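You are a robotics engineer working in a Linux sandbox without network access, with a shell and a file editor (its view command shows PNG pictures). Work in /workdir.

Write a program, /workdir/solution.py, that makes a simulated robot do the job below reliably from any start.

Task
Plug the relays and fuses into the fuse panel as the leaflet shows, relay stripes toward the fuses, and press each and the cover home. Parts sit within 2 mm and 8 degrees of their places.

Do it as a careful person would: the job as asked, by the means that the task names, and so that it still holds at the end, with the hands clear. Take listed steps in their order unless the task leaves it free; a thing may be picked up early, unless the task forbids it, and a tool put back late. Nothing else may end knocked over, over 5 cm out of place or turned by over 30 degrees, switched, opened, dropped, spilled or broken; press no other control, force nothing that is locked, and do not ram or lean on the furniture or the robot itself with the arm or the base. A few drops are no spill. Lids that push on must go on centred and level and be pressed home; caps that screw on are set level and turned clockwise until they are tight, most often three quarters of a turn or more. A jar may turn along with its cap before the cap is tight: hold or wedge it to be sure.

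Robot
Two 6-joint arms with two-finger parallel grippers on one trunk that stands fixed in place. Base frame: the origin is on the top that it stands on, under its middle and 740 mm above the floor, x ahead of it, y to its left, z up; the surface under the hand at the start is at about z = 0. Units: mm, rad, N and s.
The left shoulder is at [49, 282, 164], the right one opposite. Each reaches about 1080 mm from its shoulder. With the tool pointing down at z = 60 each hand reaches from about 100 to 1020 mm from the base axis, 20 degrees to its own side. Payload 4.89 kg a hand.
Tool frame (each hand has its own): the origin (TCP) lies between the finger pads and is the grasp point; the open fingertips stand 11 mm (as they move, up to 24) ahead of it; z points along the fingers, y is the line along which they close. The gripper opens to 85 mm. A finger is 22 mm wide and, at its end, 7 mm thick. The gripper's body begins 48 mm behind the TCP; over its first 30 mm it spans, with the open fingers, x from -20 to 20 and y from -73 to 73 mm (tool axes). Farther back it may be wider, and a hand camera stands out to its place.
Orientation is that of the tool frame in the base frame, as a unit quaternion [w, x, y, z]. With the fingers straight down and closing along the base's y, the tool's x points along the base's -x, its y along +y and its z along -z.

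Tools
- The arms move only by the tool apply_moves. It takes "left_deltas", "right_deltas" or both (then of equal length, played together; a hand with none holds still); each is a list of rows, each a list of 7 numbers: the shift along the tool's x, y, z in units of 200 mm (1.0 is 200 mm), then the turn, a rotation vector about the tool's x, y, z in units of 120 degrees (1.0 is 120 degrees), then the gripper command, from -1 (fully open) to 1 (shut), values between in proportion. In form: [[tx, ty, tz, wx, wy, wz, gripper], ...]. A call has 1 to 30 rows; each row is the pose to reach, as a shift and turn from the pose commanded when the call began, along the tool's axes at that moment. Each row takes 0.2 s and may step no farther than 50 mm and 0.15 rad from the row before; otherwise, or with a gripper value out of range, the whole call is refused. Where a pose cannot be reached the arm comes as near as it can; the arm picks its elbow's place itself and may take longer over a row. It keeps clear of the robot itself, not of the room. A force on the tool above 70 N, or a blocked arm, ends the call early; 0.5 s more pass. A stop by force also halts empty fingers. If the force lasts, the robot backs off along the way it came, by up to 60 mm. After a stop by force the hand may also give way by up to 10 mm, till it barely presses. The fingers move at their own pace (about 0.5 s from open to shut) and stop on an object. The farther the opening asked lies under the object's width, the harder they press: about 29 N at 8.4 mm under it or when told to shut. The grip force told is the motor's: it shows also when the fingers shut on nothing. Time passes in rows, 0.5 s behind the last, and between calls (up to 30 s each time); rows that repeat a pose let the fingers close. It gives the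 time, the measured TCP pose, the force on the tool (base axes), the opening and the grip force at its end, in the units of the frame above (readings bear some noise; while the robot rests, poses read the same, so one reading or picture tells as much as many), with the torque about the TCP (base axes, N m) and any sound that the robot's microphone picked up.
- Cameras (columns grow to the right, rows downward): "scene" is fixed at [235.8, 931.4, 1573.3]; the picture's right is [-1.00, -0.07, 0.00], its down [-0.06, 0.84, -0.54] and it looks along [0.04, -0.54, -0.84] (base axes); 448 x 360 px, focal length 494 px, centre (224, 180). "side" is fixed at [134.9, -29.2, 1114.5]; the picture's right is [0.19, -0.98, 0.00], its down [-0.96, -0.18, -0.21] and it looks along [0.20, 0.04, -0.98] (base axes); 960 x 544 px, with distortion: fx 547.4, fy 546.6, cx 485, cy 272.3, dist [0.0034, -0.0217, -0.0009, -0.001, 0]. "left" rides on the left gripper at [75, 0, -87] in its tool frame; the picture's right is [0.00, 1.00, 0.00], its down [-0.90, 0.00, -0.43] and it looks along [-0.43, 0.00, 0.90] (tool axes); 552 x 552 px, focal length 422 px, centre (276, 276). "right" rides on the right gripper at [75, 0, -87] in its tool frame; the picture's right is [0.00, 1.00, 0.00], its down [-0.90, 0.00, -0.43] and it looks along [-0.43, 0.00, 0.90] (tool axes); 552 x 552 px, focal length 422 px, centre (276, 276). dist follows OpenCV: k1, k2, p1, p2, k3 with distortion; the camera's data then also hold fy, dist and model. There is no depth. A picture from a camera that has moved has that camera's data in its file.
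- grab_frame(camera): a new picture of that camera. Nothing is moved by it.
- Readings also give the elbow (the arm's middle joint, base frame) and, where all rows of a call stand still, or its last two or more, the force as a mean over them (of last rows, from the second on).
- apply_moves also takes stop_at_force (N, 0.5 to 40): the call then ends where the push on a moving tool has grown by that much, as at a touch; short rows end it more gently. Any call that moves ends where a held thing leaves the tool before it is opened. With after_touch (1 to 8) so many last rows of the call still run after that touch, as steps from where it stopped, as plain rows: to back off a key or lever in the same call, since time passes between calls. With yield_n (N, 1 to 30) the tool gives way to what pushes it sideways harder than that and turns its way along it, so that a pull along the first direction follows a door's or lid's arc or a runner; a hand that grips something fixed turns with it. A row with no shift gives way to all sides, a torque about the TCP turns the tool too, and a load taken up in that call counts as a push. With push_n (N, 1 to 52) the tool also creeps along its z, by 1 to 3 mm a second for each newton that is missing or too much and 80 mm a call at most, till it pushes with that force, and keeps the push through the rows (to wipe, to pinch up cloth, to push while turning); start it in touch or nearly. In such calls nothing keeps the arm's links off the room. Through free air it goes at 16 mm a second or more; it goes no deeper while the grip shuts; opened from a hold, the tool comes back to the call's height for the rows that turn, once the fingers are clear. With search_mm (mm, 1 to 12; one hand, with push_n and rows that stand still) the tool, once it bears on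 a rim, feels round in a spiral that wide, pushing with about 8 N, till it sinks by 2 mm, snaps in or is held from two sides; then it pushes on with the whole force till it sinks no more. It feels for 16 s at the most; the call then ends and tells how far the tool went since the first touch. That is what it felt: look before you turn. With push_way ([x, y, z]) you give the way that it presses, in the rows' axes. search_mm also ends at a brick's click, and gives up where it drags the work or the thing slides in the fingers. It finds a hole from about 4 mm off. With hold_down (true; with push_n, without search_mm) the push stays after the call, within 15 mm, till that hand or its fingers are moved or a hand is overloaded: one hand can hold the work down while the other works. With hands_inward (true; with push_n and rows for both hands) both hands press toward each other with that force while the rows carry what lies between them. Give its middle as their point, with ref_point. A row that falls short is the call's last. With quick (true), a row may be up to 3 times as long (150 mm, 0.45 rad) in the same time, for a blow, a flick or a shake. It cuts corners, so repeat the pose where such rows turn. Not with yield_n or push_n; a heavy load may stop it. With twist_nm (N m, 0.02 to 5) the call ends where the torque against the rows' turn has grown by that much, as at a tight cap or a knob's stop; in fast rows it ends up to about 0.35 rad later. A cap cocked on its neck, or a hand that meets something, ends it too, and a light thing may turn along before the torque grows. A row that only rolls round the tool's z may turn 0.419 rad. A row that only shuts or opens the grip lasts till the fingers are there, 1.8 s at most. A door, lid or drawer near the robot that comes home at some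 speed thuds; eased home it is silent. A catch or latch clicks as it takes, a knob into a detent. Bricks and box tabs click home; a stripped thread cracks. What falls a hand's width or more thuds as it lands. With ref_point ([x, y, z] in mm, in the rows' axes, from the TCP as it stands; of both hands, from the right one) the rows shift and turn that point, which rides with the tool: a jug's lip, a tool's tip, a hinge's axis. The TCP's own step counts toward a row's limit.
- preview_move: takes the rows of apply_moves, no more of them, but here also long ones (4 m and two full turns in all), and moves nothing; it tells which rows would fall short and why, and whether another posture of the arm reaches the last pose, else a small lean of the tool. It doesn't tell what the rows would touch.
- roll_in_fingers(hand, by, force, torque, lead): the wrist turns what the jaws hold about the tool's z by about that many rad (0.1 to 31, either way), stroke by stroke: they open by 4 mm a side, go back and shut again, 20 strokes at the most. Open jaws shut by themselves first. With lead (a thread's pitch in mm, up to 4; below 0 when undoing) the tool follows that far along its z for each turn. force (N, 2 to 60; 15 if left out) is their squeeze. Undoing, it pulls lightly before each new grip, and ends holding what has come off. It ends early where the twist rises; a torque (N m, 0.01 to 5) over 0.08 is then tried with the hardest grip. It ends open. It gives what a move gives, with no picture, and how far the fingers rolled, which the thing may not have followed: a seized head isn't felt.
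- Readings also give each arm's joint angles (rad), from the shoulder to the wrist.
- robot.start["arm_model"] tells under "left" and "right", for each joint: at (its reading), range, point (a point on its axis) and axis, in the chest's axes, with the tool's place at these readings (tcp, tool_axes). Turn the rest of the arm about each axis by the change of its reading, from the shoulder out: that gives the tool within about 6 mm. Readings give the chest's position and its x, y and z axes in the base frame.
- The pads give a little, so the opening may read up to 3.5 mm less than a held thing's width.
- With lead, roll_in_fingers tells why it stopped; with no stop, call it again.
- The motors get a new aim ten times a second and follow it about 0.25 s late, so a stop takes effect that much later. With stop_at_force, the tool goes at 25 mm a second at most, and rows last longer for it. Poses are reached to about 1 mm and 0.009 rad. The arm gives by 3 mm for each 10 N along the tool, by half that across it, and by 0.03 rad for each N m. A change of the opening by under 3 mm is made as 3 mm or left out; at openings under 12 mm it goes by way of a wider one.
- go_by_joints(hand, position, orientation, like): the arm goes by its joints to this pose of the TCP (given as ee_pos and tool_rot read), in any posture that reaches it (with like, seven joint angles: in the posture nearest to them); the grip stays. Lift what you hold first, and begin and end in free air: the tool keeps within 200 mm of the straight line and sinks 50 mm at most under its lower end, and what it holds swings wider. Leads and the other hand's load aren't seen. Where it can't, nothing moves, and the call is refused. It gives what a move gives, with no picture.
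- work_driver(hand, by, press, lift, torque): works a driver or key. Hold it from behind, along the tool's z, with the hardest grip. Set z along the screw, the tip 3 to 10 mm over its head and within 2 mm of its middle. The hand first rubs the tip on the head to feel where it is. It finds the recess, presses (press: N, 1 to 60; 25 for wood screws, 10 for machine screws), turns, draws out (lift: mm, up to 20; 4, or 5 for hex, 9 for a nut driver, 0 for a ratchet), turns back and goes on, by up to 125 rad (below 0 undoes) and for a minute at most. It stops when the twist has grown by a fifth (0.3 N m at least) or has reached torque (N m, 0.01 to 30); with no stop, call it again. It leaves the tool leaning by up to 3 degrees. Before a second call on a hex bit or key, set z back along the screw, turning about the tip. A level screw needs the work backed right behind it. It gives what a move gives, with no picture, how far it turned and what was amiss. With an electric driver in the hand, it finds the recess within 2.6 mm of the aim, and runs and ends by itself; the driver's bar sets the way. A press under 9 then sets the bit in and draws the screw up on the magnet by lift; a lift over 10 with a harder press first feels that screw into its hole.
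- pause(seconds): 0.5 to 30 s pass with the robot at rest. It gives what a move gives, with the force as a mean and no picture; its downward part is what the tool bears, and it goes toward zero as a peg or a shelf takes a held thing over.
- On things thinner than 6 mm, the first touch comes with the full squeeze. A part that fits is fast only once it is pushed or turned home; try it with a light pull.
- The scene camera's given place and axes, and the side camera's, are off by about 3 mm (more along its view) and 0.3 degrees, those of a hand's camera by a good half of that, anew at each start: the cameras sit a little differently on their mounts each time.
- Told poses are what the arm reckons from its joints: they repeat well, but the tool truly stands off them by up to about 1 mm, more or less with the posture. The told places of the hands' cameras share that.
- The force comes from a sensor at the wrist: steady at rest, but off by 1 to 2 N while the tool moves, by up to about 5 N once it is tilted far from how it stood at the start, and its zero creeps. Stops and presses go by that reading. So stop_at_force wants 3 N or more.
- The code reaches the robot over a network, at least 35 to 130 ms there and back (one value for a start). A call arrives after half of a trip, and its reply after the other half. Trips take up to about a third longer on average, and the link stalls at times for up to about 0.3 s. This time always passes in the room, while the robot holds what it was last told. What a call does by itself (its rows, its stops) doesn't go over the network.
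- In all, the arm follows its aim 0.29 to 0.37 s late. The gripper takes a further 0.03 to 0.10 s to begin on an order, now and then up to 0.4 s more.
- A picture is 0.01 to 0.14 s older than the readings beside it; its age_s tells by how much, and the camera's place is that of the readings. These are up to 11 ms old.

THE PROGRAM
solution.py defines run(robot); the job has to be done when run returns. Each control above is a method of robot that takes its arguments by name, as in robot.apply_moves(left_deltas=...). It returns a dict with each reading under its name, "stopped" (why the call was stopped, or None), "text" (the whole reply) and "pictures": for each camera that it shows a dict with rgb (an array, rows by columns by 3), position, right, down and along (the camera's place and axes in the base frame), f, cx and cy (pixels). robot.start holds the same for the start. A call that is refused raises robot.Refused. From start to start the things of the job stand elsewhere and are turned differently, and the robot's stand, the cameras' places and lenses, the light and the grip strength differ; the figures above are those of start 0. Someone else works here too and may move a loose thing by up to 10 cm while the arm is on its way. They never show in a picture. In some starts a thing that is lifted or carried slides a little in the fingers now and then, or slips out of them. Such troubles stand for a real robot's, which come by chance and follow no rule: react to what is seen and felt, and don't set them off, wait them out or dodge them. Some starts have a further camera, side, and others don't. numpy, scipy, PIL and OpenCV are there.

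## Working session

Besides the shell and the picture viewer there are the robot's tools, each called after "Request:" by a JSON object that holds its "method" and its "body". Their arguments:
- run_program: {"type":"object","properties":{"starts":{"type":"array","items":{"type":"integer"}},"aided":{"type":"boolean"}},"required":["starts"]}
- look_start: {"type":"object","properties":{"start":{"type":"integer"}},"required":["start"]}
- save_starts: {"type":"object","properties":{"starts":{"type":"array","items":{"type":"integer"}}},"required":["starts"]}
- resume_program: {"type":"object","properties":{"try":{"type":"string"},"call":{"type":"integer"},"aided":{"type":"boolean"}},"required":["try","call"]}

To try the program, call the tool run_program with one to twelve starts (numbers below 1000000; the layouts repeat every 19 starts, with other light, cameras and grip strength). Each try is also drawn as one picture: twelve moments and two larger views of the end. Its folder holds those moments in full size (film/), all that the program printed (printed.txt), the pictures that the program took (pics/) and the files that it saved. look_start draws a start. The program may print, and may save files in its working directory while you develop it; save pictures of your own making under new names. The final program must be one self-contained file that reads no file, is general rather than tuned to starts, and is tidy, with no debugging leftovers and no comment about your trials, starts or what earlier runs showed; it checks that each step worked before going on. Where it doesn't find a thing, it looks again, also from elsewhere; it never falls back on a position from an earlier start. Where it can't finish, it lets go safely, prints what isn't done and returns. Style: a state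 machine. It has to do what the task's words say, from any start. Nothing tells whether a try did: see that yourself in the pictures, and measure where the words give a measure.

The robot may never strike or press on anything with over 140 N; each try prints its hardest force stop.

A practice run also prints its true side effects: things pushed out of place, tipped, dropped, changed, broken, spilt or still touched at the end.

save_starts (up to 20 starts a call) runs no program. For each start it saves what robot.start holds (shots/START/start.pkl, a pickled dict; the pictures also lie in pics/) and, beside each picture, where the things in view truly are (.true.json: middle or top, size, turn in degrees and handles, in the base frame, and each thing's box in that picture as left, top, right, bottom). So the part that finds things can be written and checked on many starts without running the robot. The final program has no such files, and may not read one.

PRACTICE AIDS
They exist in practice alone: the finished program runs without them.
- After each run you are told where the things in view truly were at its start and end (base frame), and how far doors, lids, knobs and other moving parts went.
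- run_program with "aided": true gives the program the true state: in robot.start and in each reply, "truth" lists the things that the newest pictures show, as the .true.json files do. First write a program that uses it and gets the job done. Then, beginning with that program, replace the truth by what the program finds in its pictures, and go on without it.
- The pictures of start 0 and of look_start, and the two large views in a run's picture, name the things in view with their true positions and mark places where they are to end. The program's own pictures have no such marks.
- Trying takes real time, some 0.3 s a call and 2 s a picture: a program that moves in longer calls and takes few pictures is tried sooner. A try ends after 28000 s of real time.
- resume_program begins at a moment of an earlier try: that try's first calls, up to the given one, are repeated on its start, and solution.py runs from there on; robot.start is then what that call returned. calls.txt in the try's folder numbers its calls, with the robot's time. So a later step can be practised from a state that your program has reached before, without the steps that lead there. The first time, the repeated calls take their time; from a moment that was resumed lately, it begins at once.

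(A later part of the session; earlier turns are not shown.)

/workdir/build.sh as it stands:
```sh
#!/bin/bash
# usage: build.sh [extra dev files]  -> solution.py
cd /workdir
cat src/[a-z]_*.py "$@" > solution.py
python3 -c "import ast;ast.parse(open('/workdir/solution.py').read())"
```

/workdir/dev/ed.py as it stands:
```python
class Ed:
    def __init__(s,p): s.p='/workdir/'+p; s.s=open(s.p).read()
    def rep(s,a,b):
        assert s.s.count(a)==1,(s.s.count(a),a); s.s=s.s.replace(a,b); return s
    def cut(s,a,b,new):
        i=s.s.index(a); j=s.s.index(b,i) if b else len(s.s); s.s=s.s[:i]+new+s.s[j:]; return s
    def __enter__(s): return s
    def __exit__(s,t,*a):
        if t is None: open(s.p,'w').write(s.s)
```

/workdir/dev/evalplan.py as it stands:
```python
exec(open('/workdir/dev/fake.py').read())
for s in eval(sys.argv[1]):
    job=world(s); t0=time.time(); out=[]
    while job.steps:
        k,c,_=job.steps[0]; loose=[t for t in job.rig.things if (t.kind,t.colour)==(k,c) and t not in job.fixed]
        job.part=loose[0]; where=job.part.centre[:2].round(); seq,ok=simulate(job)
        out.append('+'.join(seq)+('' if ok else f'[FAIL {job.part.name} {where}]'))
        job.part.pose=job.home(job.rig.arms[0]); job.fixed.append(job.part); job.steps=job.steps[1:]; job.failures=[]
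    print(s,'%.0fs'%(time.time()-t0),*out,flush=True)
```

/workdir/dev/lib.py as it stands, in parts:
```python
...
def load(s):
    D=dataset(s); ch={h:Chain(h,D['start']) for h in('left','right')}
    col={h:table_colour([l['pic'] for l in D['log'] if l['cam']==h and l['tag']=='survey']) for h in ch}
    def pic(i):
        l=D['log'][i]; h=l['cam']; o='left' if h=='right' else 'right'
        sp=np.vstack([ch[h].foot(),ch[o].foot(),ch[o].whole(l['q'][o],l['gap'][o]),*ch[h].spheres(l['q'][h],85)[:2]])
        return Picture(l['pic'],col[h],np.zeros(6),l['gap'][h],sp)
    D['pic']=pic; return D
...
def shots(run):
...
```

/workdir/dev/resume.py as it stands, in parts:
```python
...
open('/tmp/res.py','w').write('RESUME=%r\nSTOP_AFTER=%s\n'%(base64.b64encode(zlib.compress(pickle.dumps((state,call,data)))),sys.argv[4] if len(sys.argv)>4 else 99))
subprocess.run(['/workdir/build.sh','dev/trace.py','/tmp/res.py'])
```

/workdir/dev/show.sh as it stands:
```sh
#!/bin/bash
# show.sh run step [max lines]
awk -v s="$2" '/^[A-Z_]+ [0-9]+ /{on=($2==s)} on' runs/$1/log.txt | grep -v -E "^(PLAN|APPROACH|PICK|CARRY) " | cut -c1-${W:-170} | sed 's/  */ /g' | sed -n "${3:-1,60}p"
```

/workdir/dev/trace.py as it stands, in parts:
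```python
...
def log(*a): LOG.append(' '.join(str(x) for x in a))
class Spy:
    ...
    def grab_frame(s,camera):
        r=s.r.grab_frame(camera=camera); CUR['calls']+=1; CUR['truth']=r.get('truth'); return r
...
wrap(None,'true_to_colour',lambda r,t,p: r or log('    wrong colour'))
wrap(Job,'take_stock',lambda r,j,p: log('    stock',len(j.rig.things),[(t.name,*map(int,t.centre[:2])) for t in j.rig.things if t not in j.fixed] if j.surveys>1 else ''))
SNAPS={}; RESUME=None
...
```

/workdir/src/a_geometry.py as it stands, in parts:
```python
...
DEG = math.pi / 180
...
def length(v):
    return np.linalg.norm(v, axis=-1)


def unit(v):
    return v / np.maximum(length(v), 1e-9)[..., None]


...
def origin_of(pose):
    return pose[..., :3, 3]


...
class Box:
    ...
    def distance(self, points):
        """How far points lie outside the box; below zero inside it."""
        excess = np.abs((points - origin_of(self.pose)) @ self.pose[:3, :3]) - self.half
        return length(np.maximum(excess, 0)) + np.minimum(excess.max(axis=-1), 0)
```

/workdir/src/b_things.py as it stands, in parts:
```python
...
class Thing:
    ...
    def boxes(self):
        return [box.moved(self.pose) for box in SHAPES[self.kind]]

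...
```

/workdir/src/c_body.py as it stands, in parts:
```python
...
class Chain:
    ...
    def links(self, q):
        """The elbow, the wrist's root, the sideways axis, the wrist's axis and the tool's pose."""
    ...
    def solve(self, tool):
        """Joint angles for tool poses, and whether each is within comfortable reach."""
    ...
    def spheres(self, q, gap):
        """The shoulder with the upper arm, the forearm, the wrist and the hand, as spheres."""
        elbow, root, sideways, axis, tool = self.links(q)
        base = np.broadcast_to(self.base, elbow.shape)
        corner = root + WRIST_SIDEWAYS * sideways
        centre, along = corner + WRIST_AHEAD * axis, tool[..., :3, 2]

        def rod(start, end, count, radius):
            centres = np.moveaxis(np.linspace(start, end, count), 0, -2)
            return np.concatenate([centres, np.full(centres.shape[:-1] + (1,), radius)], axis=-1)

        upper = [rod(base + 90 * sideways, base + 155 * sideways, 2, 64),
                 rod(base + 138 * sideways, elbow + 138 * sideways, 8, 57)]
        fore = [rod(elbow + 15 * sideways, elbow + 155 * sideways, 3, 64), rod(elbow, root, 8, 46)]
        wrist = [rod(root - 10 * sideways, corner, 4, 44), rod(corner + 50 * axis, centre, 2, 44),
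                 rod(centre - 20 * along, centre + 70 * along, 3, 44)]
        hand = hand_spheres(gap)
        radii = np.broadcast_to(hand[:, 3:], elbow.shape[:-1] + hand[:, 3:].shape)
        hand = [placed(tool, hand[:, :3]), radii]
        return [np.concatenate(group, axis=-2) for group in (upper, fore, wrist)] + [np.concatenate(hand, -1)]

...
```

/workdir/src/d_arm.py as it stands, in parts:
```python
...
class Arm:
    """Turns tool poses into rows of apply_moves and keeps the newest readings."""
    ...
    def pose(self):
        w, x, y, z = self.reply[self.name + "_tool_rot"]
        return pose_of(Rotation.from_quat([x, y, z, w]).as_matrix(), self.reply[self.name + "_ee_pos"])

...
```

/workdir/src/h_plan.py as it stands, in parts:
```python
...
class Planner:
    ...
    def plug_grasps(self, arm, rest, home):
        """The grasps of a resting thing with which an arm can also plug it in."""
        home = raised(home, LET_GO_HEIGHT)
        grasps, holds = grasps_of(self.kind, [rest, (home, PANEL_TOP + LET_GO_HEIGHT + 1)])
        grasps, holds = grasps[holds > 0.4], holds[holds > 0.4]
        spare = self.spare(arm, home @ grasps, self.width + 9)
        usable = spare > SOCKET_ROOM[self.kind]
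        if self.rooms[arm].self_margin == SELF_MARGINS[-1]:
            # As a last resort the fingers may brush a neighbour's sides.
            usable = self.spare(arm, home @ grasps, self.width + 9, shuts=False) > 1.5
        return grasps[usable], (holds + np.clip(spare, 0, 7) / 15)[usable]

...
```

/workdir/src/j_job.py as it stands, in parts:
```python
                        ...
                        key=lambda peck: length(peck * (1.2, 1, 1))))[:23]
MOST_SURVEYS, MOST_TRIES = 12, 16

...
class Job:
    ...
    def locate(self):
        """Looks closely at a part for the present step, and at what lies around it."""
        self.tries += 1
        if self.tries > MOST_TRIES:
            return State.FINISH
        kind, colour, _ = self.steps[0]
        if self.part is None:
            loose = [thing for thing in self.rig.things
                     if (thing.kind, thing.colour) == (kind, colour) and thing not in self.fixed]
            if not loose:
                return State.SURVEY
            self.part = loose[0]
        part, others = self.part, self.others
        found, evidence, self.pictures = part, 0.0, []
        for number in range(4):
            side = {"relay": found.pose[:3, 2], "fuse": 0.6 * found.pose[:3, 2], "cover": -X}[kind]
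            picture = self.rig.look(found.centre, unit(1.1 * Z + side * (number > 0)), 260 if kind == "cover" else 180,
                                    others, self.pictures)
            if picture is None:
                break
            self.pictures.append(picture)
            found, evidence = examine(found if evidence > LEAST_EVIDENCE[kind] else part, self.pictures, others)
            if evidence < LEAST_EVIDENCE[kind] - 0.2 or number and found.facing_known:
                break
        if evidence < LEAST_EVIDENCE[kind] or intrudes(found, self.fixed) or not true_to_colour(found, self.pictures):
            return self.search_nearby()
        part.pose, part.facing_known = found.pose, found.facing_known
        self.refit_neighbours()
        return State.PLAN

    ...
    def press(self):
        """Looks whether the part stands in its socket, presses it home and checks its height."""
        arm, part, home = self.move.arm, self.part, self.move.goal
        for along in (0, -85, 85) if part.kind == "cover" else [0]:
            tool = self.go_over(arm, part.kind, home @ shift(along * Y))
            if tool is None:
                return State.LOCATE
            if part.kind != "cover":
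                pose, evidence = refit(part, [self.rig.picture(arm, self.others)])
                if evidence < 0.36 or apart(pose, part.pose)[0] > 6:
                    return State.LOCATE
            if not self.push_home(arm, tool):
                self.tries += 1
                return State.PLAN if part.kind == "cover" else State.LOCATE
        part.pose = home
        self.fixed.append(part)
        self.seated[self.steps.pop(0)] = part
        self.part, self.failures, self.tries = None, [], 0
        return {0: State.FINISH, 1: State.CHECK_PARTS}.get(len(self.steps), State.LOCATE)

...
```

```bash
cd /workdir; cat > /tmp/x.py <<'EOF'

def run(robot):
    import pickle
    a=Arm(robot,'right'); a.opening=0.0
    print(a.pose.round(2), a.reply['right_joint angles'], a.reply['right_elbow'], a.chain.solve(a.pose)[0].round(2))
    e,r,sw,ax,t=a.chain.links(a.joints); print(e.round(),r.round(),sw.round(2),ax.round(2))
    for c in ('scene','left'):
        cv2.imwrite(c+'.png',robot.grab_frame(camera=c)['pictures'][c]['rgb'][...,::-1])
EOF
./build.sh /tmp/x.py; sed -n 118,124p runs/019_start9/calls.txt
```

```text
118 215.1 s preview_move
119 220.7 s apply_moves
120 223.0 s apply_moves
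121 223.1 s grab_frame
122 225.4 s apply_moves
123 228.7 s apply_moves
124 230.0 s apply_moves
```

Request:
{"method": "resume_program", "body": {"try": "019_start9", "call": 123, "aided": true}}

```text
start 9: the program ran to its end; ended at 229 s after 2 calls; force stops 0; side effects: fp relay1 is still touched; picture: runs/020_start9/film.png
truly, at the start (base frame, mm): black relay middle [254.0, 46.0, 14.0], turned -164.0 degrees; blue relay middle [475.0, 262.0, 14.0], turned -60.0 degrees; black relay middle [512.0, 354.0, 14.0], turned 120.0 degrees; white relay middle [390.0, 359.0, 14.0], turned -27.0 degrees; blue relay middle [270.0, 163.0, 14.0], turned 65.0 degrees; green fuse middle [497.0, -21.0, 4.0], turned 83.0 degrees; yellow fuse middle [514.0, -94.0, 4.0], turned -140.0 degrees; red fuse middle [464.0, -357.0, 4.0], turned 10.0 degrees; green fuse middle [600.0, -95.0, 4.0], turned 42.0 degrees; orange fuse middle [378.0, -378.0, 4.0], turned 151.0 degrees; blue fuse middle [523.0, -233.0, 4.0], turned 154.0 degrees; yellow fuse middle [188.0, -211.0, 4.0], turned -34.0 degrees; orange fuse middle [538.0, -169.0, 4.0], turned -150.0 degrees; fuse cover middle [139.0, -40.0, 14.0], turned 106.0 degrees; leaflet middle [663.0, 161.0, 133.0], turned -91.0 degrees; fuse block middle [370.0, -235.0, 11.0], turned -90.0 degrees
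truly, at the end (base frame, mm): black relay middle [404.0, 136.0, 55.0], turned -90.0 degrees; blue relay middle [475.0, 262.0, 14.0], turned -60.0 degrees; black relay middle [512.0, 354.0, 14.0], turned 120.0 degrees; white relay middle [390.0, 359.0, 14.0], turned -27.0 degrees; blue relay middle [270.0, 163.0, 14.0], turned 65.0 degrees; green fuse middle [497.0, -21.0, 4.0], turned 83.0 degrees; yellow fuse middle [514.0, -94.0, 4.0], turned -140.0 degrees; red fuse middle [464.0, -357.0, 4.0], turned 10.0 degrees; green fuse middle [600.0, -95.0, 4.0], turned 42.0 degrees; orange fuse middle [378.0, -378.0, 4.0], turned 151.0 degrees; blue fuse middle [523.0, -233.0, 4.0], turned 154.0 degrees; yellow fuse middle [188.0, -211.0, 4.0], turned -34.0 degrees; orange fuse middle [538.0, -169.0, 4.0], turned -150.0 degrees; fuse cover middle [139.0, -40.0, 14.0], turned 106.0 degrees; leaflet middle [663.0, 161.0, 133.0], turned -91.0 degrees; relay block middle [305.0, 373.0, 11.0], turned -115.0 degrees
[[ -0.     1.    -0.   403.4 ]
 [  0.42   0.     0.91 122.9 ]
 [  0.91   0.    -0.42  69.7 ]
 [  0.     0.     0.     1.  ]] [0.466, 0.73, 0.0, 2.161, 3.663, 0.623, 2.443] [310.0, -285.9, 481.1] [0.47 0.73 2.16 3.66 0.62 2.45]
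[ 313. -293.  481.] [ 400. -249.  101.] [-0.45  0.89  0.  ] [0.64 0.32 0.7 ]
```

```bash
cd /workdir; ls runs/020_start9 runs/020_start9/film; python3 - <<'EOF'
import cv2,glob,numpy as np
a=cv2.imread('/workdir/runs/020_start9/film.png'); print(a.shape)
s=cv2.imread('/workdir/runs/020_start9/scene.png'); s=cv2.resize(s,None,fx=1.5,fy=1.5,interpolation=cv2.INTER_CUBIC)
b=a[-400:,40:600]; b=cv2.resize(b,None,fx=s.shape[0]/400,fy=s.shape[0]/400)
cv2.imwrite('/workdir/work/m.png',np.hstack([s,b[:s.shape[0]]]))
EOF
```

```text
runs/020_start9:
calls.txt
film
film.png
left.png
pics
printed.txt
scene.png
solution.py

runs/020_start9/film:
00_0s.png
01_20s.png
02_31s.png
03_51s.png
04_66s.png
05_96s.png
06_107s.png
07_137s.png
08_156s.png
09_188s.png
10_212s.png
11_229s.png
(1000, 1280, 3)
```

View /workdir/work/m.png

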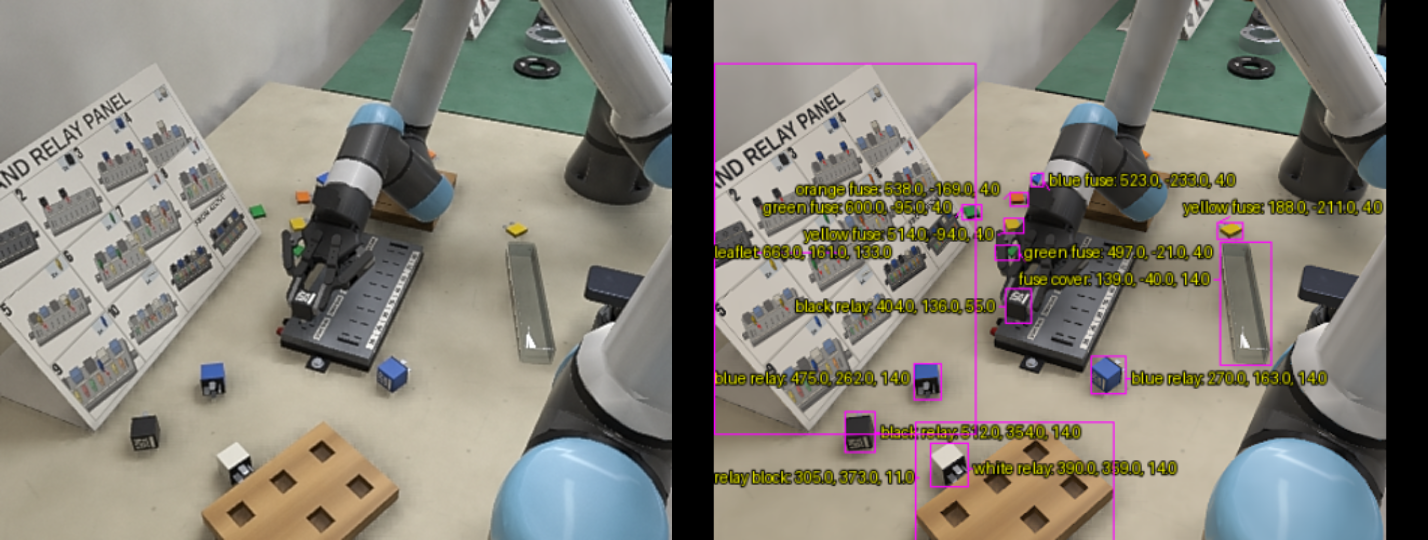

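```bash
cd /workdir; cat > /tmp/e.py <<'EOF'
exec(open('/workdir/dev/ed.py').read())
with Ed('src/c_body.py') as e:
    e.rep("""        wrist = [rod(root - 10 * sideways, corner, 4, 44), rod(corner + 50 * axis, centre, 2, 44),
                 rod(centre - 20 * along, centre + 70 * along, 3, 44)]""",
"""        wrist = [rod(root - 28 * sideways, corner, 5, 46), rod(corner - 32 * axis, centre, 4, 47),
                 rod(centre - 28 * along, centre + 70 * along, 3, 46)]""")
with Ed('src/h_plan.py') as e:
    e.rep("""        return grasps[usable], (holds + np.clip(spare, 0, 7) / 15)[usable]""",
"""        steepness = -np.maximum((home @ grasps)[:, 2, 2], (rest[0] @ grasps)[:, 2, 2])
        return grasps[usable], (holds + np.clip(spare, 0, 7) / 15 + 0.8 * steepness)[usable]""")
EOF
python3 /tmp/e.py; cat > dev/dragstats.py <<'EOF'
exec(open('/workdir/dev/lib.py').read())
import re
for f in sorted(glob.glob(f'/workdir/runs/{sys.argv[1]}_start*/log.txt')):
    L=open(f).read().splitlines(); run=f.split('/')[-2]
    idx=[i for i,l in enumerate(L) if l.startswith('DRAG')]
    if not idx: continue
    S=pickle.load(open(f'/workdir/runs/{run}/shots.pkl','rb'))
    for i in idx:
        m=re.search(r'pic (\d+)',L[i-1]); 
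        if not m or 'stop' not in L[i+1] or '#' not in L[i+2][:8]: continue
        k=int(m.group(1)); s=S[k]; R=s['pose'][:3,:3]
        t=Thing(*s['part']); slide=origin_of(s['goal'])-origin_of(t.pose)
        nx=next(l for l in L[i:] if 'examine' in l and float(l.split('ev ')[1][:4])>0.55)
        b=np.array(nx.split('[')[1].split(']')[0].split(),float); fol=(b-t.centre)@unit(slide)/length(slide)
        print(run[2:],t.kind,'lean %.0f yz %.2f'%(np.arccos(min(1,-R[2,2]))/DEG,abs(R[2,1])),'along y %.1f'%abs(unit(slide)@R[:,1]),'toward %.1f'%(unit(slide)@R[:,2]),'len %.0f follow %.2f'%(length(slide),fol))
EOF
export OMP_NUM_THREADS=1; python3 dev/dragstats.py '01[5789]' | sort -k2,2 -k4,4n; (python3 dev/evalplan.py "(0,1,2,3,4,5)" > work/ep1.txt 2>&1 &  python3 dev/evalplan.py "(6,8,9,10,12,13,18)" > work/ep2.txt 2>&1; wait); cat work/ep1.txt work/ep2.txt
```

```text
5_start0 fuse lean 0 yz 0.00 along y 0.9 toward 0.0 len 60 follow 0.92
5_start0 relay lean 0 yz 0.00 along y 1.0 toward -0.0 len 160 follow 0.98
5_start1 relay lean 0 yz 0.00 along y 0.5 toward 0.0 len 35 follow 0.99
5_start3 relay lean 0 yz 0.00 along y 0.5 toward 0.0 len 35 follow 0.04
5_start8 relay lean 0 yz 0.00 along y 0.9 toward 0.0 len 20 follow 0.95
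5_start8 relay lean 18 yz 0.00 along y 0.2 toward -0.3 len 20 follow 0.95
5_start8 relay lean 18 yz 0.00 along y 0.3 toward -0.3 len 20 follow 0.95
5_start8 relay lean 18 yz 0.00 along y 0.3 toward 0.3 len 20 follow 0.95
5_start8 relay lean 18 yz 0.00 along y 0.9 toward -0.1 len 20 follow 1.00
5_start8 relay lean 18 yz 0.00 along y 0.9 toward -0.2 len 20 follow 0.94
5_start8 relay lean 18 yz 0.15 along y 0.5 toward -0.2 len 20 follow 0.09
5_start8 relay lean 18 yz 0.30 along y 0.2 toward -0.2 len 20 follow 0.83
5_start8 relay lean 18 yz 0.31 along y 0.5 toward -0.1 len 100 follow 0.97
5_start8 relay lean 18 yz 0.31 along y 1.0 toward -0.3 len 20 follow 0.94
5_start1 relay lean 36 yz 0.00 along y 0.3 toward 0.6 len 35 follow 0.73
5_start1 relay lean 36 yz 0.57 along y 0.2 toward -0.3 len 100 follow 0.98
5_start8 relay lean 36 yz 0.15 along y 1.0 toward 0.0 len 20 follow 0.93
5_start8 relay lean 36 yz 0.57 along y 0.8 toward -0.5 len 20 follow 0.97
5_start1 relay lean 52 yz 0.20 along y 1.0 toward -0.3 len 100 follow 0.09
5_start8 relay lean 52 yz 0.68 along y 0.7 toward -0.4 len 60 follow 0.98
5_start8 relay lean 52 yz 0.76 along y 0.3 toward 0.0 len 20 follow 0.92
0 49s ir45 il40 Fl0+il45 Dl0(19s)+ir25 ir45 ir43 il43 ir48 ir48 Fl2+il48 Fl2+il48 Fl2+ir48 Dl18+Fl2+il48 il0
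1 46s Dr52+il50/30 Dl36+il45 Dl0+Fl0+il50 il45 ir45 ir33 Fl2+il43 Fl2+il48 il43 ir43 Fr32+il38 il48 ir48 il0
2 45s ir30 il35 il45 Fl15+ir55 Fl0+ir50 ir43 il33 ir48 Fl2+il33 Fr2+il43 Dl0+Fl2+il43 ir48 Dl52/30+Fr37/30+Fl2+il43 il0
3 45s Fr0+ir35 ir50 il45 Fl35+il50 Fl0+il65 il43 Fl3+il48 il38 Dl52+Fl17+il38 Fl2+ir48 Fl2+il48 Fr2+ir48 ir48 il0
4 43s ir45 Fl10+il50 il45 Fl35/30+il65 Fr15+il60 Fr2+il43 ir48 Fl17/30+Fl2+il48 Dl52/30+Fr32/30+Fl2+il43 Fl12+il48 Fr3+il43 ir43 ir48 il0
5 128s Fl15+il45 Fr5+il60 Fl20+il50 Dl18(21s)+Fr25/30up(18s)+il0 Fl25up+il0 Fl12+il43 Fl2+il48 ir43 Fl2+il43 Fr12+ir48 Fr2+ir48 Dl36+Dl36(18s)+Fl42/30^286+Fl2+il48 Fr2+ir48 il0
6 55s il40 Fl0+il60 Dl0+il55 Fl25up+il0 il65 ir38 Fl2+il43 ir33 ir43 Fl23/30+il43 Fl2+ir48 ir48 il43 Fl40up+il0
8 63s il55/30 Fr25/30+Fl0+il45 il40 Fl0+il65 il50/30!go+Fr45/30!go+Fl45/30+il55 ir33 Fr17+il48 Fr2+ir38 ir23 Fl13+ir48 Dl0+il48 Fl13+il48 Fr27+ir48 il0
9 30s Fl0+ir45 il45 ir50 il45 il50 Fl2+il43 Fl2+il43 ir63 ir43 ir43 Fl2+il38 Fl2+ir48 ir43 il15^205
10 40s ir30 Fl15+ir35 Fl15+ir35 Fl30+ir35 Fl25+ir35 ir43 il43 il48 ir43 Dl0+Fl19+il43 Fr2+ir53 Fl2+ir43 Fl3+il48 il0
12 49s Fr0+il45 Fl0+il45 ir45 Fl10+il55 Fl55+il45 Fl2+il43 ir48 il43 Fr17+il43 Fl2+il43 Fl52/30+il43 Fr22+il43 Dl18/30+Fl32/30^286+il48 ir5
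13 23s ir40 il45 il50 ir35 il0 ir43 il38 il48 Fl3+il43 il38 ir23 ir48 Fl2+il48 il0
18 24s ir40 il58 ir30 ir35 Dl18+ir45 Fr37+ir43 ir38 il48 Fl2+ir43 ir43 ir43 Fr17+il48 ir43 il0Traceback (most recent call last):
  File "/workdir/dev/dragstats.py", line 13, in <module>
    nx=next(l for l in L[i:] if 'examine' in l and float(l.split('ev ')[1][:4])>0.55)
StopIteration
```

```bash
cd /workdir; sed -i "s/nx=next(l for l in L\[i:\] if 'examine' in l and float(l.split('ev ')\[1\]\[:4\])>0.55)/nx=next((l for l in L[i:] if 'examine' in l and float(l.split('ev ')[1][:4])>0.55),'[0 0 0]')/" dev/dragstats.py; OMP_NUM_THREADS=1 python3 dev/dragstats.py '01[789]' | sort -k2,2 -k4,4n
```

```text
7_start8 fuse lean 0 yz 0.00 along y 0.9 toward 0.0 len 100 follow 0.50
8_start2 fuse lean 0 yz 0.00 along y 0.3 toward -0.0 len 20 follow 0.99
9_start13 fuse lean 0 yz 0.00 along y 0.9 toward -0.0 len 35 follow 0.92
9_start13 fuse lean 0 yz 0.01 along y 1.0 toward -0.0 len 100 follow 0.76
9_start7 fuse lean 0 yz 0.00 along y 0.9 toward -0.0 len 20 follow 0.99
9_start6 fuse lean 18 yz 0.15 along y 0.6 toward -0.3 len 35 follow 1.00
9_start7 fuse lean 18 yz 0.21 along y 0.7 toward -0.0 len 160 follow 0.12
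9_start7 fuse lean 18 yz 0.22 along y 0.7 toward 0.0 len 160 follow 0.07
9_start7 fuse lean 18 yz 0.22 along y 0.9 toward 0.2 len 35 follow 1.00
8_start3 fuse lean 36 yz 0.15 along y 0.3 toward -0.5 len 100 follow 0.64
8_start3 fuse lean 36 yz 0.42 along y 0.9 toward -0.3 len 35 follow 0.99
8_start4 fuse lean 36 yz 0.59 along y 0.8 toward -0.6 len 35 follow 0.88
8_start5 fuse lean 36 yz 0.57 along y 0.8 toward -0.6 len 35 follow 0.98
8_start4 fuse lean 52 yz 0.68 along y 0.7 toward -0.6 len 20 follow 0.97
8_start4 fuse lean 52 yz 0.68 along y 0.7 toward -0.7 len 20 follow 0.96
9_start6 relay lean 0 yz 0.00 along y 0.8 toward 0.0 len 35 follow 0.78
9_start18 relay lean 18 yz 0.00 along y 0.9 toward -0.1 len 60 follow 0.99
7_start8 relay lean 52 yz 0.39 along y 0.6 toward -0.4 len 60 follow 1.00
```

```bash
cd /workdir; cat > /tmp/e.py <<'EOF'
exec(open('/workdir/dev/ed.py').read())
with Ed('src/j_job.py') as e:
    e.rep("""            self.part = loose[0]
""","""            # One that has fallen on the panel goes first, as it may be in the way there.
            self.part = max(loose, key=lambda thing: self.fixed[0].boxes()[0].distance(thing.centre * (1, 1, 0)) < 5)
""")
    e.rep("MOST_SURVEYS, MOST_TRIES = 12, 16","MOST_SURVEYS, MOST_TRIES = 10, 30")
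    e.rep("self.part, self.failures, self.tries = None, [], 0","self.part, self.failures, self.tries, self.surveys = None, [], 0, 0")
with Ed('dev/trace.py') as e:
    e.rep("if j.surveys>1 else ''","if CUR['state']=='SURVEY' else ''")
EOF
python3 /tmp/e.py; ./build.sh dev/trace.py; cat > dev/brief.sh <<'EOF'
#!/bin/bash
# brief.sh RUNPREFIX : notable events
for f in runs/$1_start*/log.txt; do echo "$(basename $(dirname $f)) snaps $(grep -c 'heard: snap' $f) drops $(grep -c 'left the tool' $f) slid $(grep -c SLID $f) goFAIL $(grep -c 'go FAILED' $f) pecks $(grep -c ' 8 stop' $f)"; grep -E "REFUSED|wrong|push_home|blocked|its limit|out of reach|Traceback" $f | sed 's/  */ /g' | cut -c1-170 | head -${2:-4}; done
EOF
chmod +x dev/brief.sh
```

```text
(no output)
```

Request:
{"method": "run_program", "body": {"starts": [201,202,204,205,206,207], "aided": true}}

```text
start 201: the program ran to its end; ended at 1556 s after 831 calls; force stops 0; side effects: none; picture: runs/021_start201/film.png
truly, at the start (base frame, mm): black relay middle [248.0, 279.0, 14.0], turned 33.0 degrees; blue relay middle [426.0, 383.0, 14.0], turned 17.0 degrees; black relay middle [457.0, 90.0, 14.0], turned 140.0 degrees; white relay middle [242.0, 370.0, 14.0], turned 174.0 degrees; blue relay middle [497.0, 382.0, 14.0], turned -120.0 degrees; green fuse middle [542.0, -60.0, 4.0], turned -176.0 degrees; yellow fuse middle [253.0, -102.0, 4.0], turned 56.0 degrees; red fuse middle [465.0, -214.0, 4.0], turned 119.0 degrees; green fuse middle [215.0, 14.0, 4.0], turned 131.0 degrees; orange fuse middle [236.0, -162.0, 4.0], turned 44.0 degrees; blue fuse middle [630.0, -240.0, 4.0], turned 43.0 degrees; yellow fuse middle [470.0, -253.0, 4.0], turned 144.0 degrees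; orange fuse middle [239.0, -317.0, 4.0], turned 25.0 degrees; fuse cover middle [537.0, 206.0, 14.0], turned 82.0 degrees; leaflet middle [689.0, 40.0, 133.0], turned -90.0 degrees; fuse block middle [370.0, -235.0, 11.0], turned -90.0 degrees
truly, at the end (base frame, mm): black relay middle [404.0, 40.0, 34.0], turned -91.0 degrees; blue relay middle [404.0, -56.0, 34.0], turned -91.0 degrees; black relay middle [404.0, 136.0, 34.0], turned -90.0 degrees; white relay middle [404.0, -8.0, 34.0], turned -90.0 degrees; blue relay middle [404.0, 88.0, 34.0], turned -90.0 degrees; green fuse middle [340.0, 53.0, 31.0], turned 90.0 degrees; yellow fuse middle [340.0, -27.0, 31.0], turned 90.0 degrees; red fuse middle [340.0, 81.0, 31.0], turned -90.0 degrees; green fuse middle [340.0, 135.0, 31.0], turned -90.0 degrees; orange fuse middle [340.0, 27.0, 31.0], turned 90.0 degrees; blue fuse middle [340.0, 0.0, 31.0], turned 90.0 degrees; yellow fuse middle [340.0, 108.0, 31.0], turned -90.0 degrees; orange fuse middle [340.0, -54.0, 31.0], turned -90.0 degrees; fuse cover middle [340.0, 40.0, 40.0], turned -90.0 degrees
All parts and the cover are pressed home.
S lFlip lip lip llip lFlFlip lip lFlip lip lFlip lFlip lFlip lip lip C lip  t1556 r857

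start 202: the program ran to its end; ended at 2070 s after 1086 calls; force stops 0; side effects: none; picture: runs/021_start202/film.png
truly, at the start (base frame, mm): black relay middle [209.0, 154.0, 14.0], turned -179.0 degrees; blue relay middle [291.0, 403.0, 14.0], turned -76.0 degrees; black relay middle [361.0, 207.0, 14.0], turned 104.0 degrees; white relay middle [121.0, 258.0, 14.0], turned 159.0 degrees; blue relay middle [109.0, 143.0, 14.0], turned -34.0 degrees; green fuse middle [345.0, -69.0, 4.0], turned -92.0 degrees; yellow fuse middle [283.0, -169.0, 4.0], turned -94.0 degrees; red fuse middle [-11.0, -193.0, 4.0], turned 72.0 degrees; green fuse middle [87.0, -144.0, 4.0], turned 13.0 degrees; orange fuse middle [339.0, -144.0, 4.0], turned 68.0 degrees; blue fuse middle [70.0, -297.0, 4.0], turned 150.0 degrees; yellow fuse middle [361.0, 18.0, 4.0], turned 125.0 degrees; orange fuse middle [220.0, -428.0, 4.0], turned 61.0 degrees; fuse cover middle [366.0, -350.0, 14.0], turned 112.0 degrees; leaflet middle [542.0, -26.0, 133.0], turned -90.0 degrees
truly, at the end (base frame, mm): black relay middle [254.0, 86.0, 34.0], turned -90.0 degrees; blue relay middle [254.0, 38.0, 34.0], turned -90.0 degrees; black relay middle [254.0, -10.0, 34.0], turned -90.0 degrees; white relay middle [254.0, -58.0, 34.0], turned -90.0 degrees; blue relay middle [254.0, -106.0, 34.0], turned -90.0 degrees; green fuse middle [190.0, 84.0, 31.0], turned -90.0 degrees; yellow fuse middle [190.0, 57.0, 31.0], turned -90.0 degrees; red fuse middle [190.0, 30.0, 31.0], turned 90.0 degrees; green fuse middle [190.0, 3.0, 31.0], turned -90.0 degrees; orange fuse middle [190.0, -24.0, 31.0], turned -90.0 degrees; yellow fuse middle [190.0, -77.0, 31.0], turned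 90.0 degrees; orange fuse middle [190.0, -105.0, 31.0], turned 90.0 degrees; fuse cover middle [190.0, -10.0, 40.0], turned -90.0 degrees
All parts and the cover are pressed home.
S lFlip lFlip lip lFlip llFlip lFlip lip lip lFlip lFlip llFlFliFlip lFlip lDlDlFlip C lip  t2070 r1106

start 204: the program ran to its end; ended at 1742 s after 897 calls; force stops 0; side effects: none; picture: runs/021_start204/film.png
truly, at the start (base frame, mm): black relay middle [255.0, 393.0, 14.0], turned 4.0 degrees; blue relay middle [417.0, 353.0, 14.0], turned -138.0 degrees; black relay middle [193.0, -87.0, 14.0], turned 108.0 degrees; white relay middle [361.0, 418.0, 14.0], turned -132.0 degrees; blue relay middle [225.0, 212.0, 14.0], turned 166.0 degrees; green fuse middle [122.0, -291.0, 4.0], turned -10.0 degrees; yellow fuse middle [447.0, -202.0, 4.0], turned 92.0 degrees; red fuse middle [270.0, -170.0, 4.0], turned -34.0 degrees; green fuse middle [251.0, -438.0, 4.0], turned 122.0 degrees; orange fuse middle [72.0, -120.0, 4.0], turned 28.0 degrees; blue fuse middle [437.0, -142.0, 4.0], turned 1.0 degrees; yellow fuse middle [191.0, -320.0, 4.0], turned -134.0 degrees; orange fuse middle [484.0, -391.0, 4.0], turned 167.0 degrees; fuse cover middle [443.0, 14.0, 14.0], turned 85.0 degrees; leaflet middle [630.0, -21.0, 133.0], turned -92.0 degrees; relay block middle [320.0, 275.0, 11.0], turned -90.0 degrees
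truly, at the end (base frame, mm): black relay middle [354.0, -10.0, 34.0], turned -90.0 degrees; blue relay middle [354.0, 38.0, 34.0], turned -89.0 degrees; black relay middle [354.0, 86.0, 34.0], turned -90.0 degrees; white relay middle [354.0, -58.0, 34.0], turned -90.0 degrees; blue relay middle [354.0, -106.0, 34.0], turned -90.0 degrees; green fuse middle [290.0, 4.0, 31.0], turned -90.0 degrees; yellow fuse middle [290.0, 58.0, 31.0], turned -90.0 degrees; red fuse middle [290.0, 30.0, 31.0], turned 90.0 degrees; green fuse middle [290.0, 84.0, 31.0], turned 90.0 degrees; orange fuse middle [290.0, -24.0, 31.0], turned 90.0 degrees; blue fuse middle [290.0, -51.0, 31.0], turned 90.0 degrees; yellow fuse middle [290.0, -78.0, 31.0], turned 90.0 degrees; orange fuse middle [290.0, -104.0, 31.0], turned 90.0 degrees; fuse cover middle [290.0, -10.0, 40.0], turned -90.0 degrees
All parts and the cover are pressed home.
S lip lip lFlip lFlip lFlip lip lip lip llDlFlip lFlip lFlip lFlip lFlip C lip  t1742 r926

start 205: the program ran to its end; ended at 1493 s after 775 calls; force stops 0; side effects: none; picture: runs/021_start205/film.png
truly, at the start (base frame, mm): black relay middle [468.0, 268.0, 14.0], turned 127.0 degrees; blue relay middle [426.0, 389.0, 14.0], turned 99.0 degrees; black relay middle [222.0, 107.0, 14.0], turned -7.0 degrees; white relay middle [294.0, 408.0, 14.0], turned 132.0 degrees; blue relay middle [502.0, 174.0, 14.0], turned -135.0 degrees; green fuse middle [493.0, -156.0, 4.0], turned -125.0 degrees; yellow fuse middle [281.0, -455.0, 4.0], turned -16.0 degrees; red fuse middle [426.0, -207.0, 4.0], turned 153.0 degrees; green fuse middle [475.0, -436.0, 4.0], turned 52.0 degrees; orange fuse middle [200.0, -155.0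, 4.0], turned -143.0 degrees; blue fuse middle [374.0, -425.0, 4.0], turned 67.0 degrees; yellow fuse middle [336.0, -188.0, 4.0], turned 5.0 degrees; orange fuse middle [498.0, -241.0, 4.0], turned 105.0 degrees; fuse cover middle [410.0, -32.0, 14.0], turned 87.0 degrees; leaflet middle [639.0, -10.0, 133.0], turned -90.0 degrees; relay block middle [320.0, 275.0, 11.0], turned -90.0 degrees
truly, at the end (base frame, mm): black relay middle [354.0, 86.0, 34.0], turned -90.0 degrees; blue relay middle [354.0, -106.0, 34.0], turned -90.0 degrees; black relay middle [354.0, -10.0, 34.0], turned -90.0 degrees; white relay middle [354.0, -58.0, 34.0], turned -90.0 degrees; blue relay middle [354.0, 38.0, 34.0], turned -90.0 degrees; green fuse middle [290.0, 4.0, 31.0], turned 90.0 degrees; yellow fuse middle [290.0, 58.0, 31.0], turned -90.0 degrees; red fuse middle [290.0, 31.0, 31.0], turned -90.0 degrees; green fuse middle [290.0, 85.0, 31.0], turned 90.0 degrees; orange fuse middle [290.0, -104.0, 31.0], turned 90.0 degrees; blue fuse middle [290.0, -50.0, 31.0], turned 90.0 degrees; yellow fuse middle [290.0, -78.0, 31.0], turned 90.0 degrees; orange fuse middle [290.0, -23.0, 31.0], turned -90.0 degrees; fuse cover middle [290.0, -10.0, 40.0], turned -90.0 degrees
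All parts and the cover are pressed home.
S lip lip lip lip lFlip lFlip lDlFlip lip lFlip lip lFlip lip lip C lDlip  t1493 r807

start 206: the program ran to its end; ended at 2195 s after 1167 calls; force stops 0; side effects: none; picture: runs/021_start206/film.png
truly, at the start (base frame, mm): black relay middle [252.0, 68.0, 14.0], turned -150.0 degrees; blue relay middle [359.0, 120.0, 14.0], turned -7.0 degrees; black relay middle [293.0, 366.0, 14.0], turned -69.0 degrees; white relay middle [351.0, 366.0, 14.0], turned -53.0 degrees; blue relay middle [467.0, 199.0, 14.0], turned 14.0 degrees; green fuse middle [508.0, -372.0, 4.0], turned 99.0 degrees; yellow fuse middle [521.0, -303.0, 4.0], turned 52.0 degrees; red fuse middle [530.0, -242.0, 4.0], turned 24.0 degrees; green fuse middle [206.0, -131.0, 4.0], turned 113.0 degrees; orange fuse middle [205.0, -367.0, 4.0], turned 167.0 degrees; blue fuse middle [423.0, -242.0, 4.0], turned -11.0 degrees; yellow fuse middle [234.0, -224.0, 4.0], turned 125.0 degrees; orange fuse middle [175.0, -255.0, 4.0], turned 107.0 degrees; fuse cover middle [502.0, -4.0, 14.0], turned -79.0 degrees; leaflet middle [688.0, -88.0, 133.0], turned -87.0 degrees; fuse block middle [370.0, -335.0, 11.0], turned -90.0 degrees
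truly, at the end (base frame, mm): black relay middle [404.0, -60.0, 34.0], turned -90.0 degrees; blue relay middle [404.0, -156.0, 34.0], turned -90.0 degrees; black relay middle [404.0, 36.0, 34.0], turned -90.0 degrees; white relay middle [404.0, -108.0, 34.0], turned -90.0 degrees; blue relay middle [404.0, -12.0, 34.0], turned -90.0 degrees; green fuse middle [340.0, 35.0, 31.0], turned 90.0 degrees; yellow fuse middle [340.0, 8.0, 31.0], turned 90.0 degrees; red fuse middle [530.0, -242.0, 4.0], turned 24.0 degrees; green fuse middle [340.0, -46.0, 31.0], turned 90.0 degrees; orange fuse middle [119.0, -346.0, 4.0], turned 167.0 degrees; blue fuse middle [423.0, -242.0, 4.0], turned -11.0 degrees; yellow fuse middle [340.0, -127.0, 31.0], turned 90.0 degrees; orange fuse middle [340.0, -73.0, 31.0], turned -90.0 degrees; fuse cover middle [502.0, -4.0, 14.0], turned -79.0 degrees
Not done: orange fuse, red fuse, blue fuse, cover
S lFlip lip lip lDlip lip lip lFlFlip lip lip lFlip lSlSlSlSlSlSlSlSlSlSlS t2195 r1151

start 207: the program ran to its end; ended at 1477 s after 801 calls; force stops 0; side effects: none; picture: runs/021_start207/film.png
truly, at the start (base frame, mm): black relay middle [397.0, 357.0, 14.0], turned -23.0 degrees; blue relay middle [451.0, 177.0, 14.0], turned -101.0 degrees; black relay middle [248.0, 260.0, 14.0], turned 140.0 degrees; white relay middle [295.0, 152.0, 14.0], turned 89.0 degrees; blue relay middle [461.0, 299.0, 14.0], turned 37.0 degrees; green fuse middle [537.0, -336.0, 4.0], turned 48.0 degrees; yellow fuse middle [201.0, -93.0, 4.0], turned 25.0 degrees; red fuse middle [188.0, -250.0, 4.0], turned 118.0 degrees; green fuse middle [486.0, -234.0, 4.0], turned 170.0 degrees; orange fuse middle [219.0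, -342.0, 4.0], turned 126.0 degrees; blue fuse middle [518.0, -153.0, 4.0], turned 10.0 degrees; yellow fuse middle [543.0, -390.0, 4.0], turned -2.0 degrees; orange fuse middle [269.0, -234.0, 4.0], turned 159.0 degrees; fuse cover middle [482.0, -1.0, 14.0], turned 103.0 degrees; fuse block middle [370.0, -335.0, 11.0], turned -90.0 degrees; leaflet middle [689.0, -60.0, 133.0], turned -90.0 degrees
truly, at the end (base frame, mm): black relay middle [404.0, 36.0, 34.0], turned -90.0 degrees; blue relay middle [404.0, -12.0, 34.0], turned -90.0 degrees; black relay middle [404.0, -60.0, 34.0], turned -90.0 degrees; white relay middle [404.0, -108.0, 34.0], turned -90.0 degrees; blue relay middle [404.0, -156.0, 34.0], turned -90.0 degrees; green fuse middle [340.0, -46.0, 31.0], turned 90.0 degrees; yellow fuse middle [340.0, -127.0, 31.0], turned 90.0 degrees; red fuse middle [340.0, -19.0, 31.0], turned 90.0 degrees; green fuse middle [340.0, 35.0, 31.0], turned 90.0 degrees; orange fuse middle [340.0, -154.0, 31.0], turned -90.0 degrees; blue fuse middle [340.0, -100.0, 31.0], turned 90.0 degrees; yellow fuse middle [340.0, 8.0, 31.0], turned 90.0 degrees; orange fuse middle [340.0, -74.0, 31.0], turned -90.0 degrees; fuse cover middle [340.0, -60.0, 40.0], turned -90.0 degrees
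All parts and the cover are pressed home.
S lDlip lFlip lip lip lFlip lip lFlip lFlip lip lip lip lFlip lFlip C lip  t1477 r827
```

```bash
cd /workdir; dev/brief.sh 021; W=260 dev/show.sh 021_start206 10 1,30
```

```text
021_start201 snaps 14 drops 0 slid 0 goFAIL 1 pecks 33
021_start202 snaps 14 drops 0 slid 0 goFAIL 9 pecks 53
021_start204 snaps 14 drops 0 slid 0 goFAIL 2 pecks 40
021_start205 snaps 14 drops 0 slid 0 goFAIL 0 pecks 26
021_start206 snaps 10 drops 1 slid 2 goFAIL 10 pecks 20
021_start207 snaps 14 drops 0 slid 0 goFAIL 2 pecks 28
LOCATE 10 ('fuse', 'orange') #539 t1042 r609
 examine pic 101 [ 209.7 -367.8 4.2] z [10. -2. 0.] ev 0.92 True
 examine pic 102 [ 209.6 -367.9 4.2] z [10. -2. 0.] ev 0.90 True
 move right plug lean 48 open 45.1 merit 1.61 to [ 339.5 -154.1 48. ]
 refit pic 103 [ 0.6 -0.4 0. ] 1.3deg ev 0.86
 #561 r [ 227.4 -371.9 65.5] F [ 0.4 2.3 -3. ] gap 0.0 stopped in row 4 (right hand): the held thing left the tool; the commanded pose is now the measured one 
SURVEY 10 #562 t1094 r627
 stock 18 [('relay block', 369, 226), ('fuse block', 369, -333), ('red fuse', 524, -243), ('orange fuse', 123, -347), ('blue fuse', 417, -240), ('cover', 502, -3)]
LOCATE 10 ('fuse', 'orange') #606 t1150 r657
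 examine pic 119 [ 123.9 -346.7 4.2] z [10. -2. 0.] ev 0.86 True
 examine pic 120 [ 123.9 -347.2 4.2] z [10. -2. 0.] ev 0.79 True
 move left drag lean 52 open 0.0 merit 0.00 to [ 147.5 -334.5 4.6]
 go FAILED left [ 130.6 -336.3 69.8] at [412.6 231.6 537.8]
SURVEY 10 #619 t1186 r672
 stock 18 [('fuse block', 369, -334), ('relay block', 369, 226), ('red fuse', 524, -243), ('blue fuse', 417, -239), ('orange fuse', 123, -347), ('cover', 501, -2)]
LOCATE 10 ('fuse', 'orange') #667 t1257 r710
 examine pic 135 [ 124.2 -346.4 4.2] z [10. -2. 0.] ev 0.85 True
 examine pic 136 [ 123.8 -347.2 4.2] z [10. -2. 0.] ev 0.78 True
 move left drag lean 52 open 0.0 merit 0.00 to [ 147.4 -334.4 4.6]
 go FAILED left [ 130.5 -336.3 69.8] at [412.6 232.2 537.6]
SURVEY 10 #681 t1298 r728
 stock 18 [('fuse block', 369, -334), ('relay block', 369, 226), ('red fuse', 524, -243), ('blue fuse', 417, -239), ('orange fuse', 123, -347), ('cover', 501, -2)]
LOCATE 10 ('fuse', 'orange') #728 t1376 r772
 examine pic 151 [ 124. -346.7 4.2] z [10. -2. 0.] ev 0.86 True
 examine pic 152 [ 124. -347.2 4.2] z [10. -2. 0.] ev 0.78 True
 move left drag lean 52 open 0.0 merit 0.00 to [ 147.6 -334.3 4.6]
 go FAILED left [ 130.6 -336.3 69.8] at [412.4 231.5 537.1]
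SURVEY 10 #741 t1412 r789
 stock 18 [('relay block', 369, 226), ('fuse block', 369, -334), ('red fuse', 524, -243), ('blue fuse', 417, -240), ('orange fuse', 123, -347), ('cover', 502, -2)]
LOCATE 10 ('fuse', 'orange') #788 t1483 r827
```

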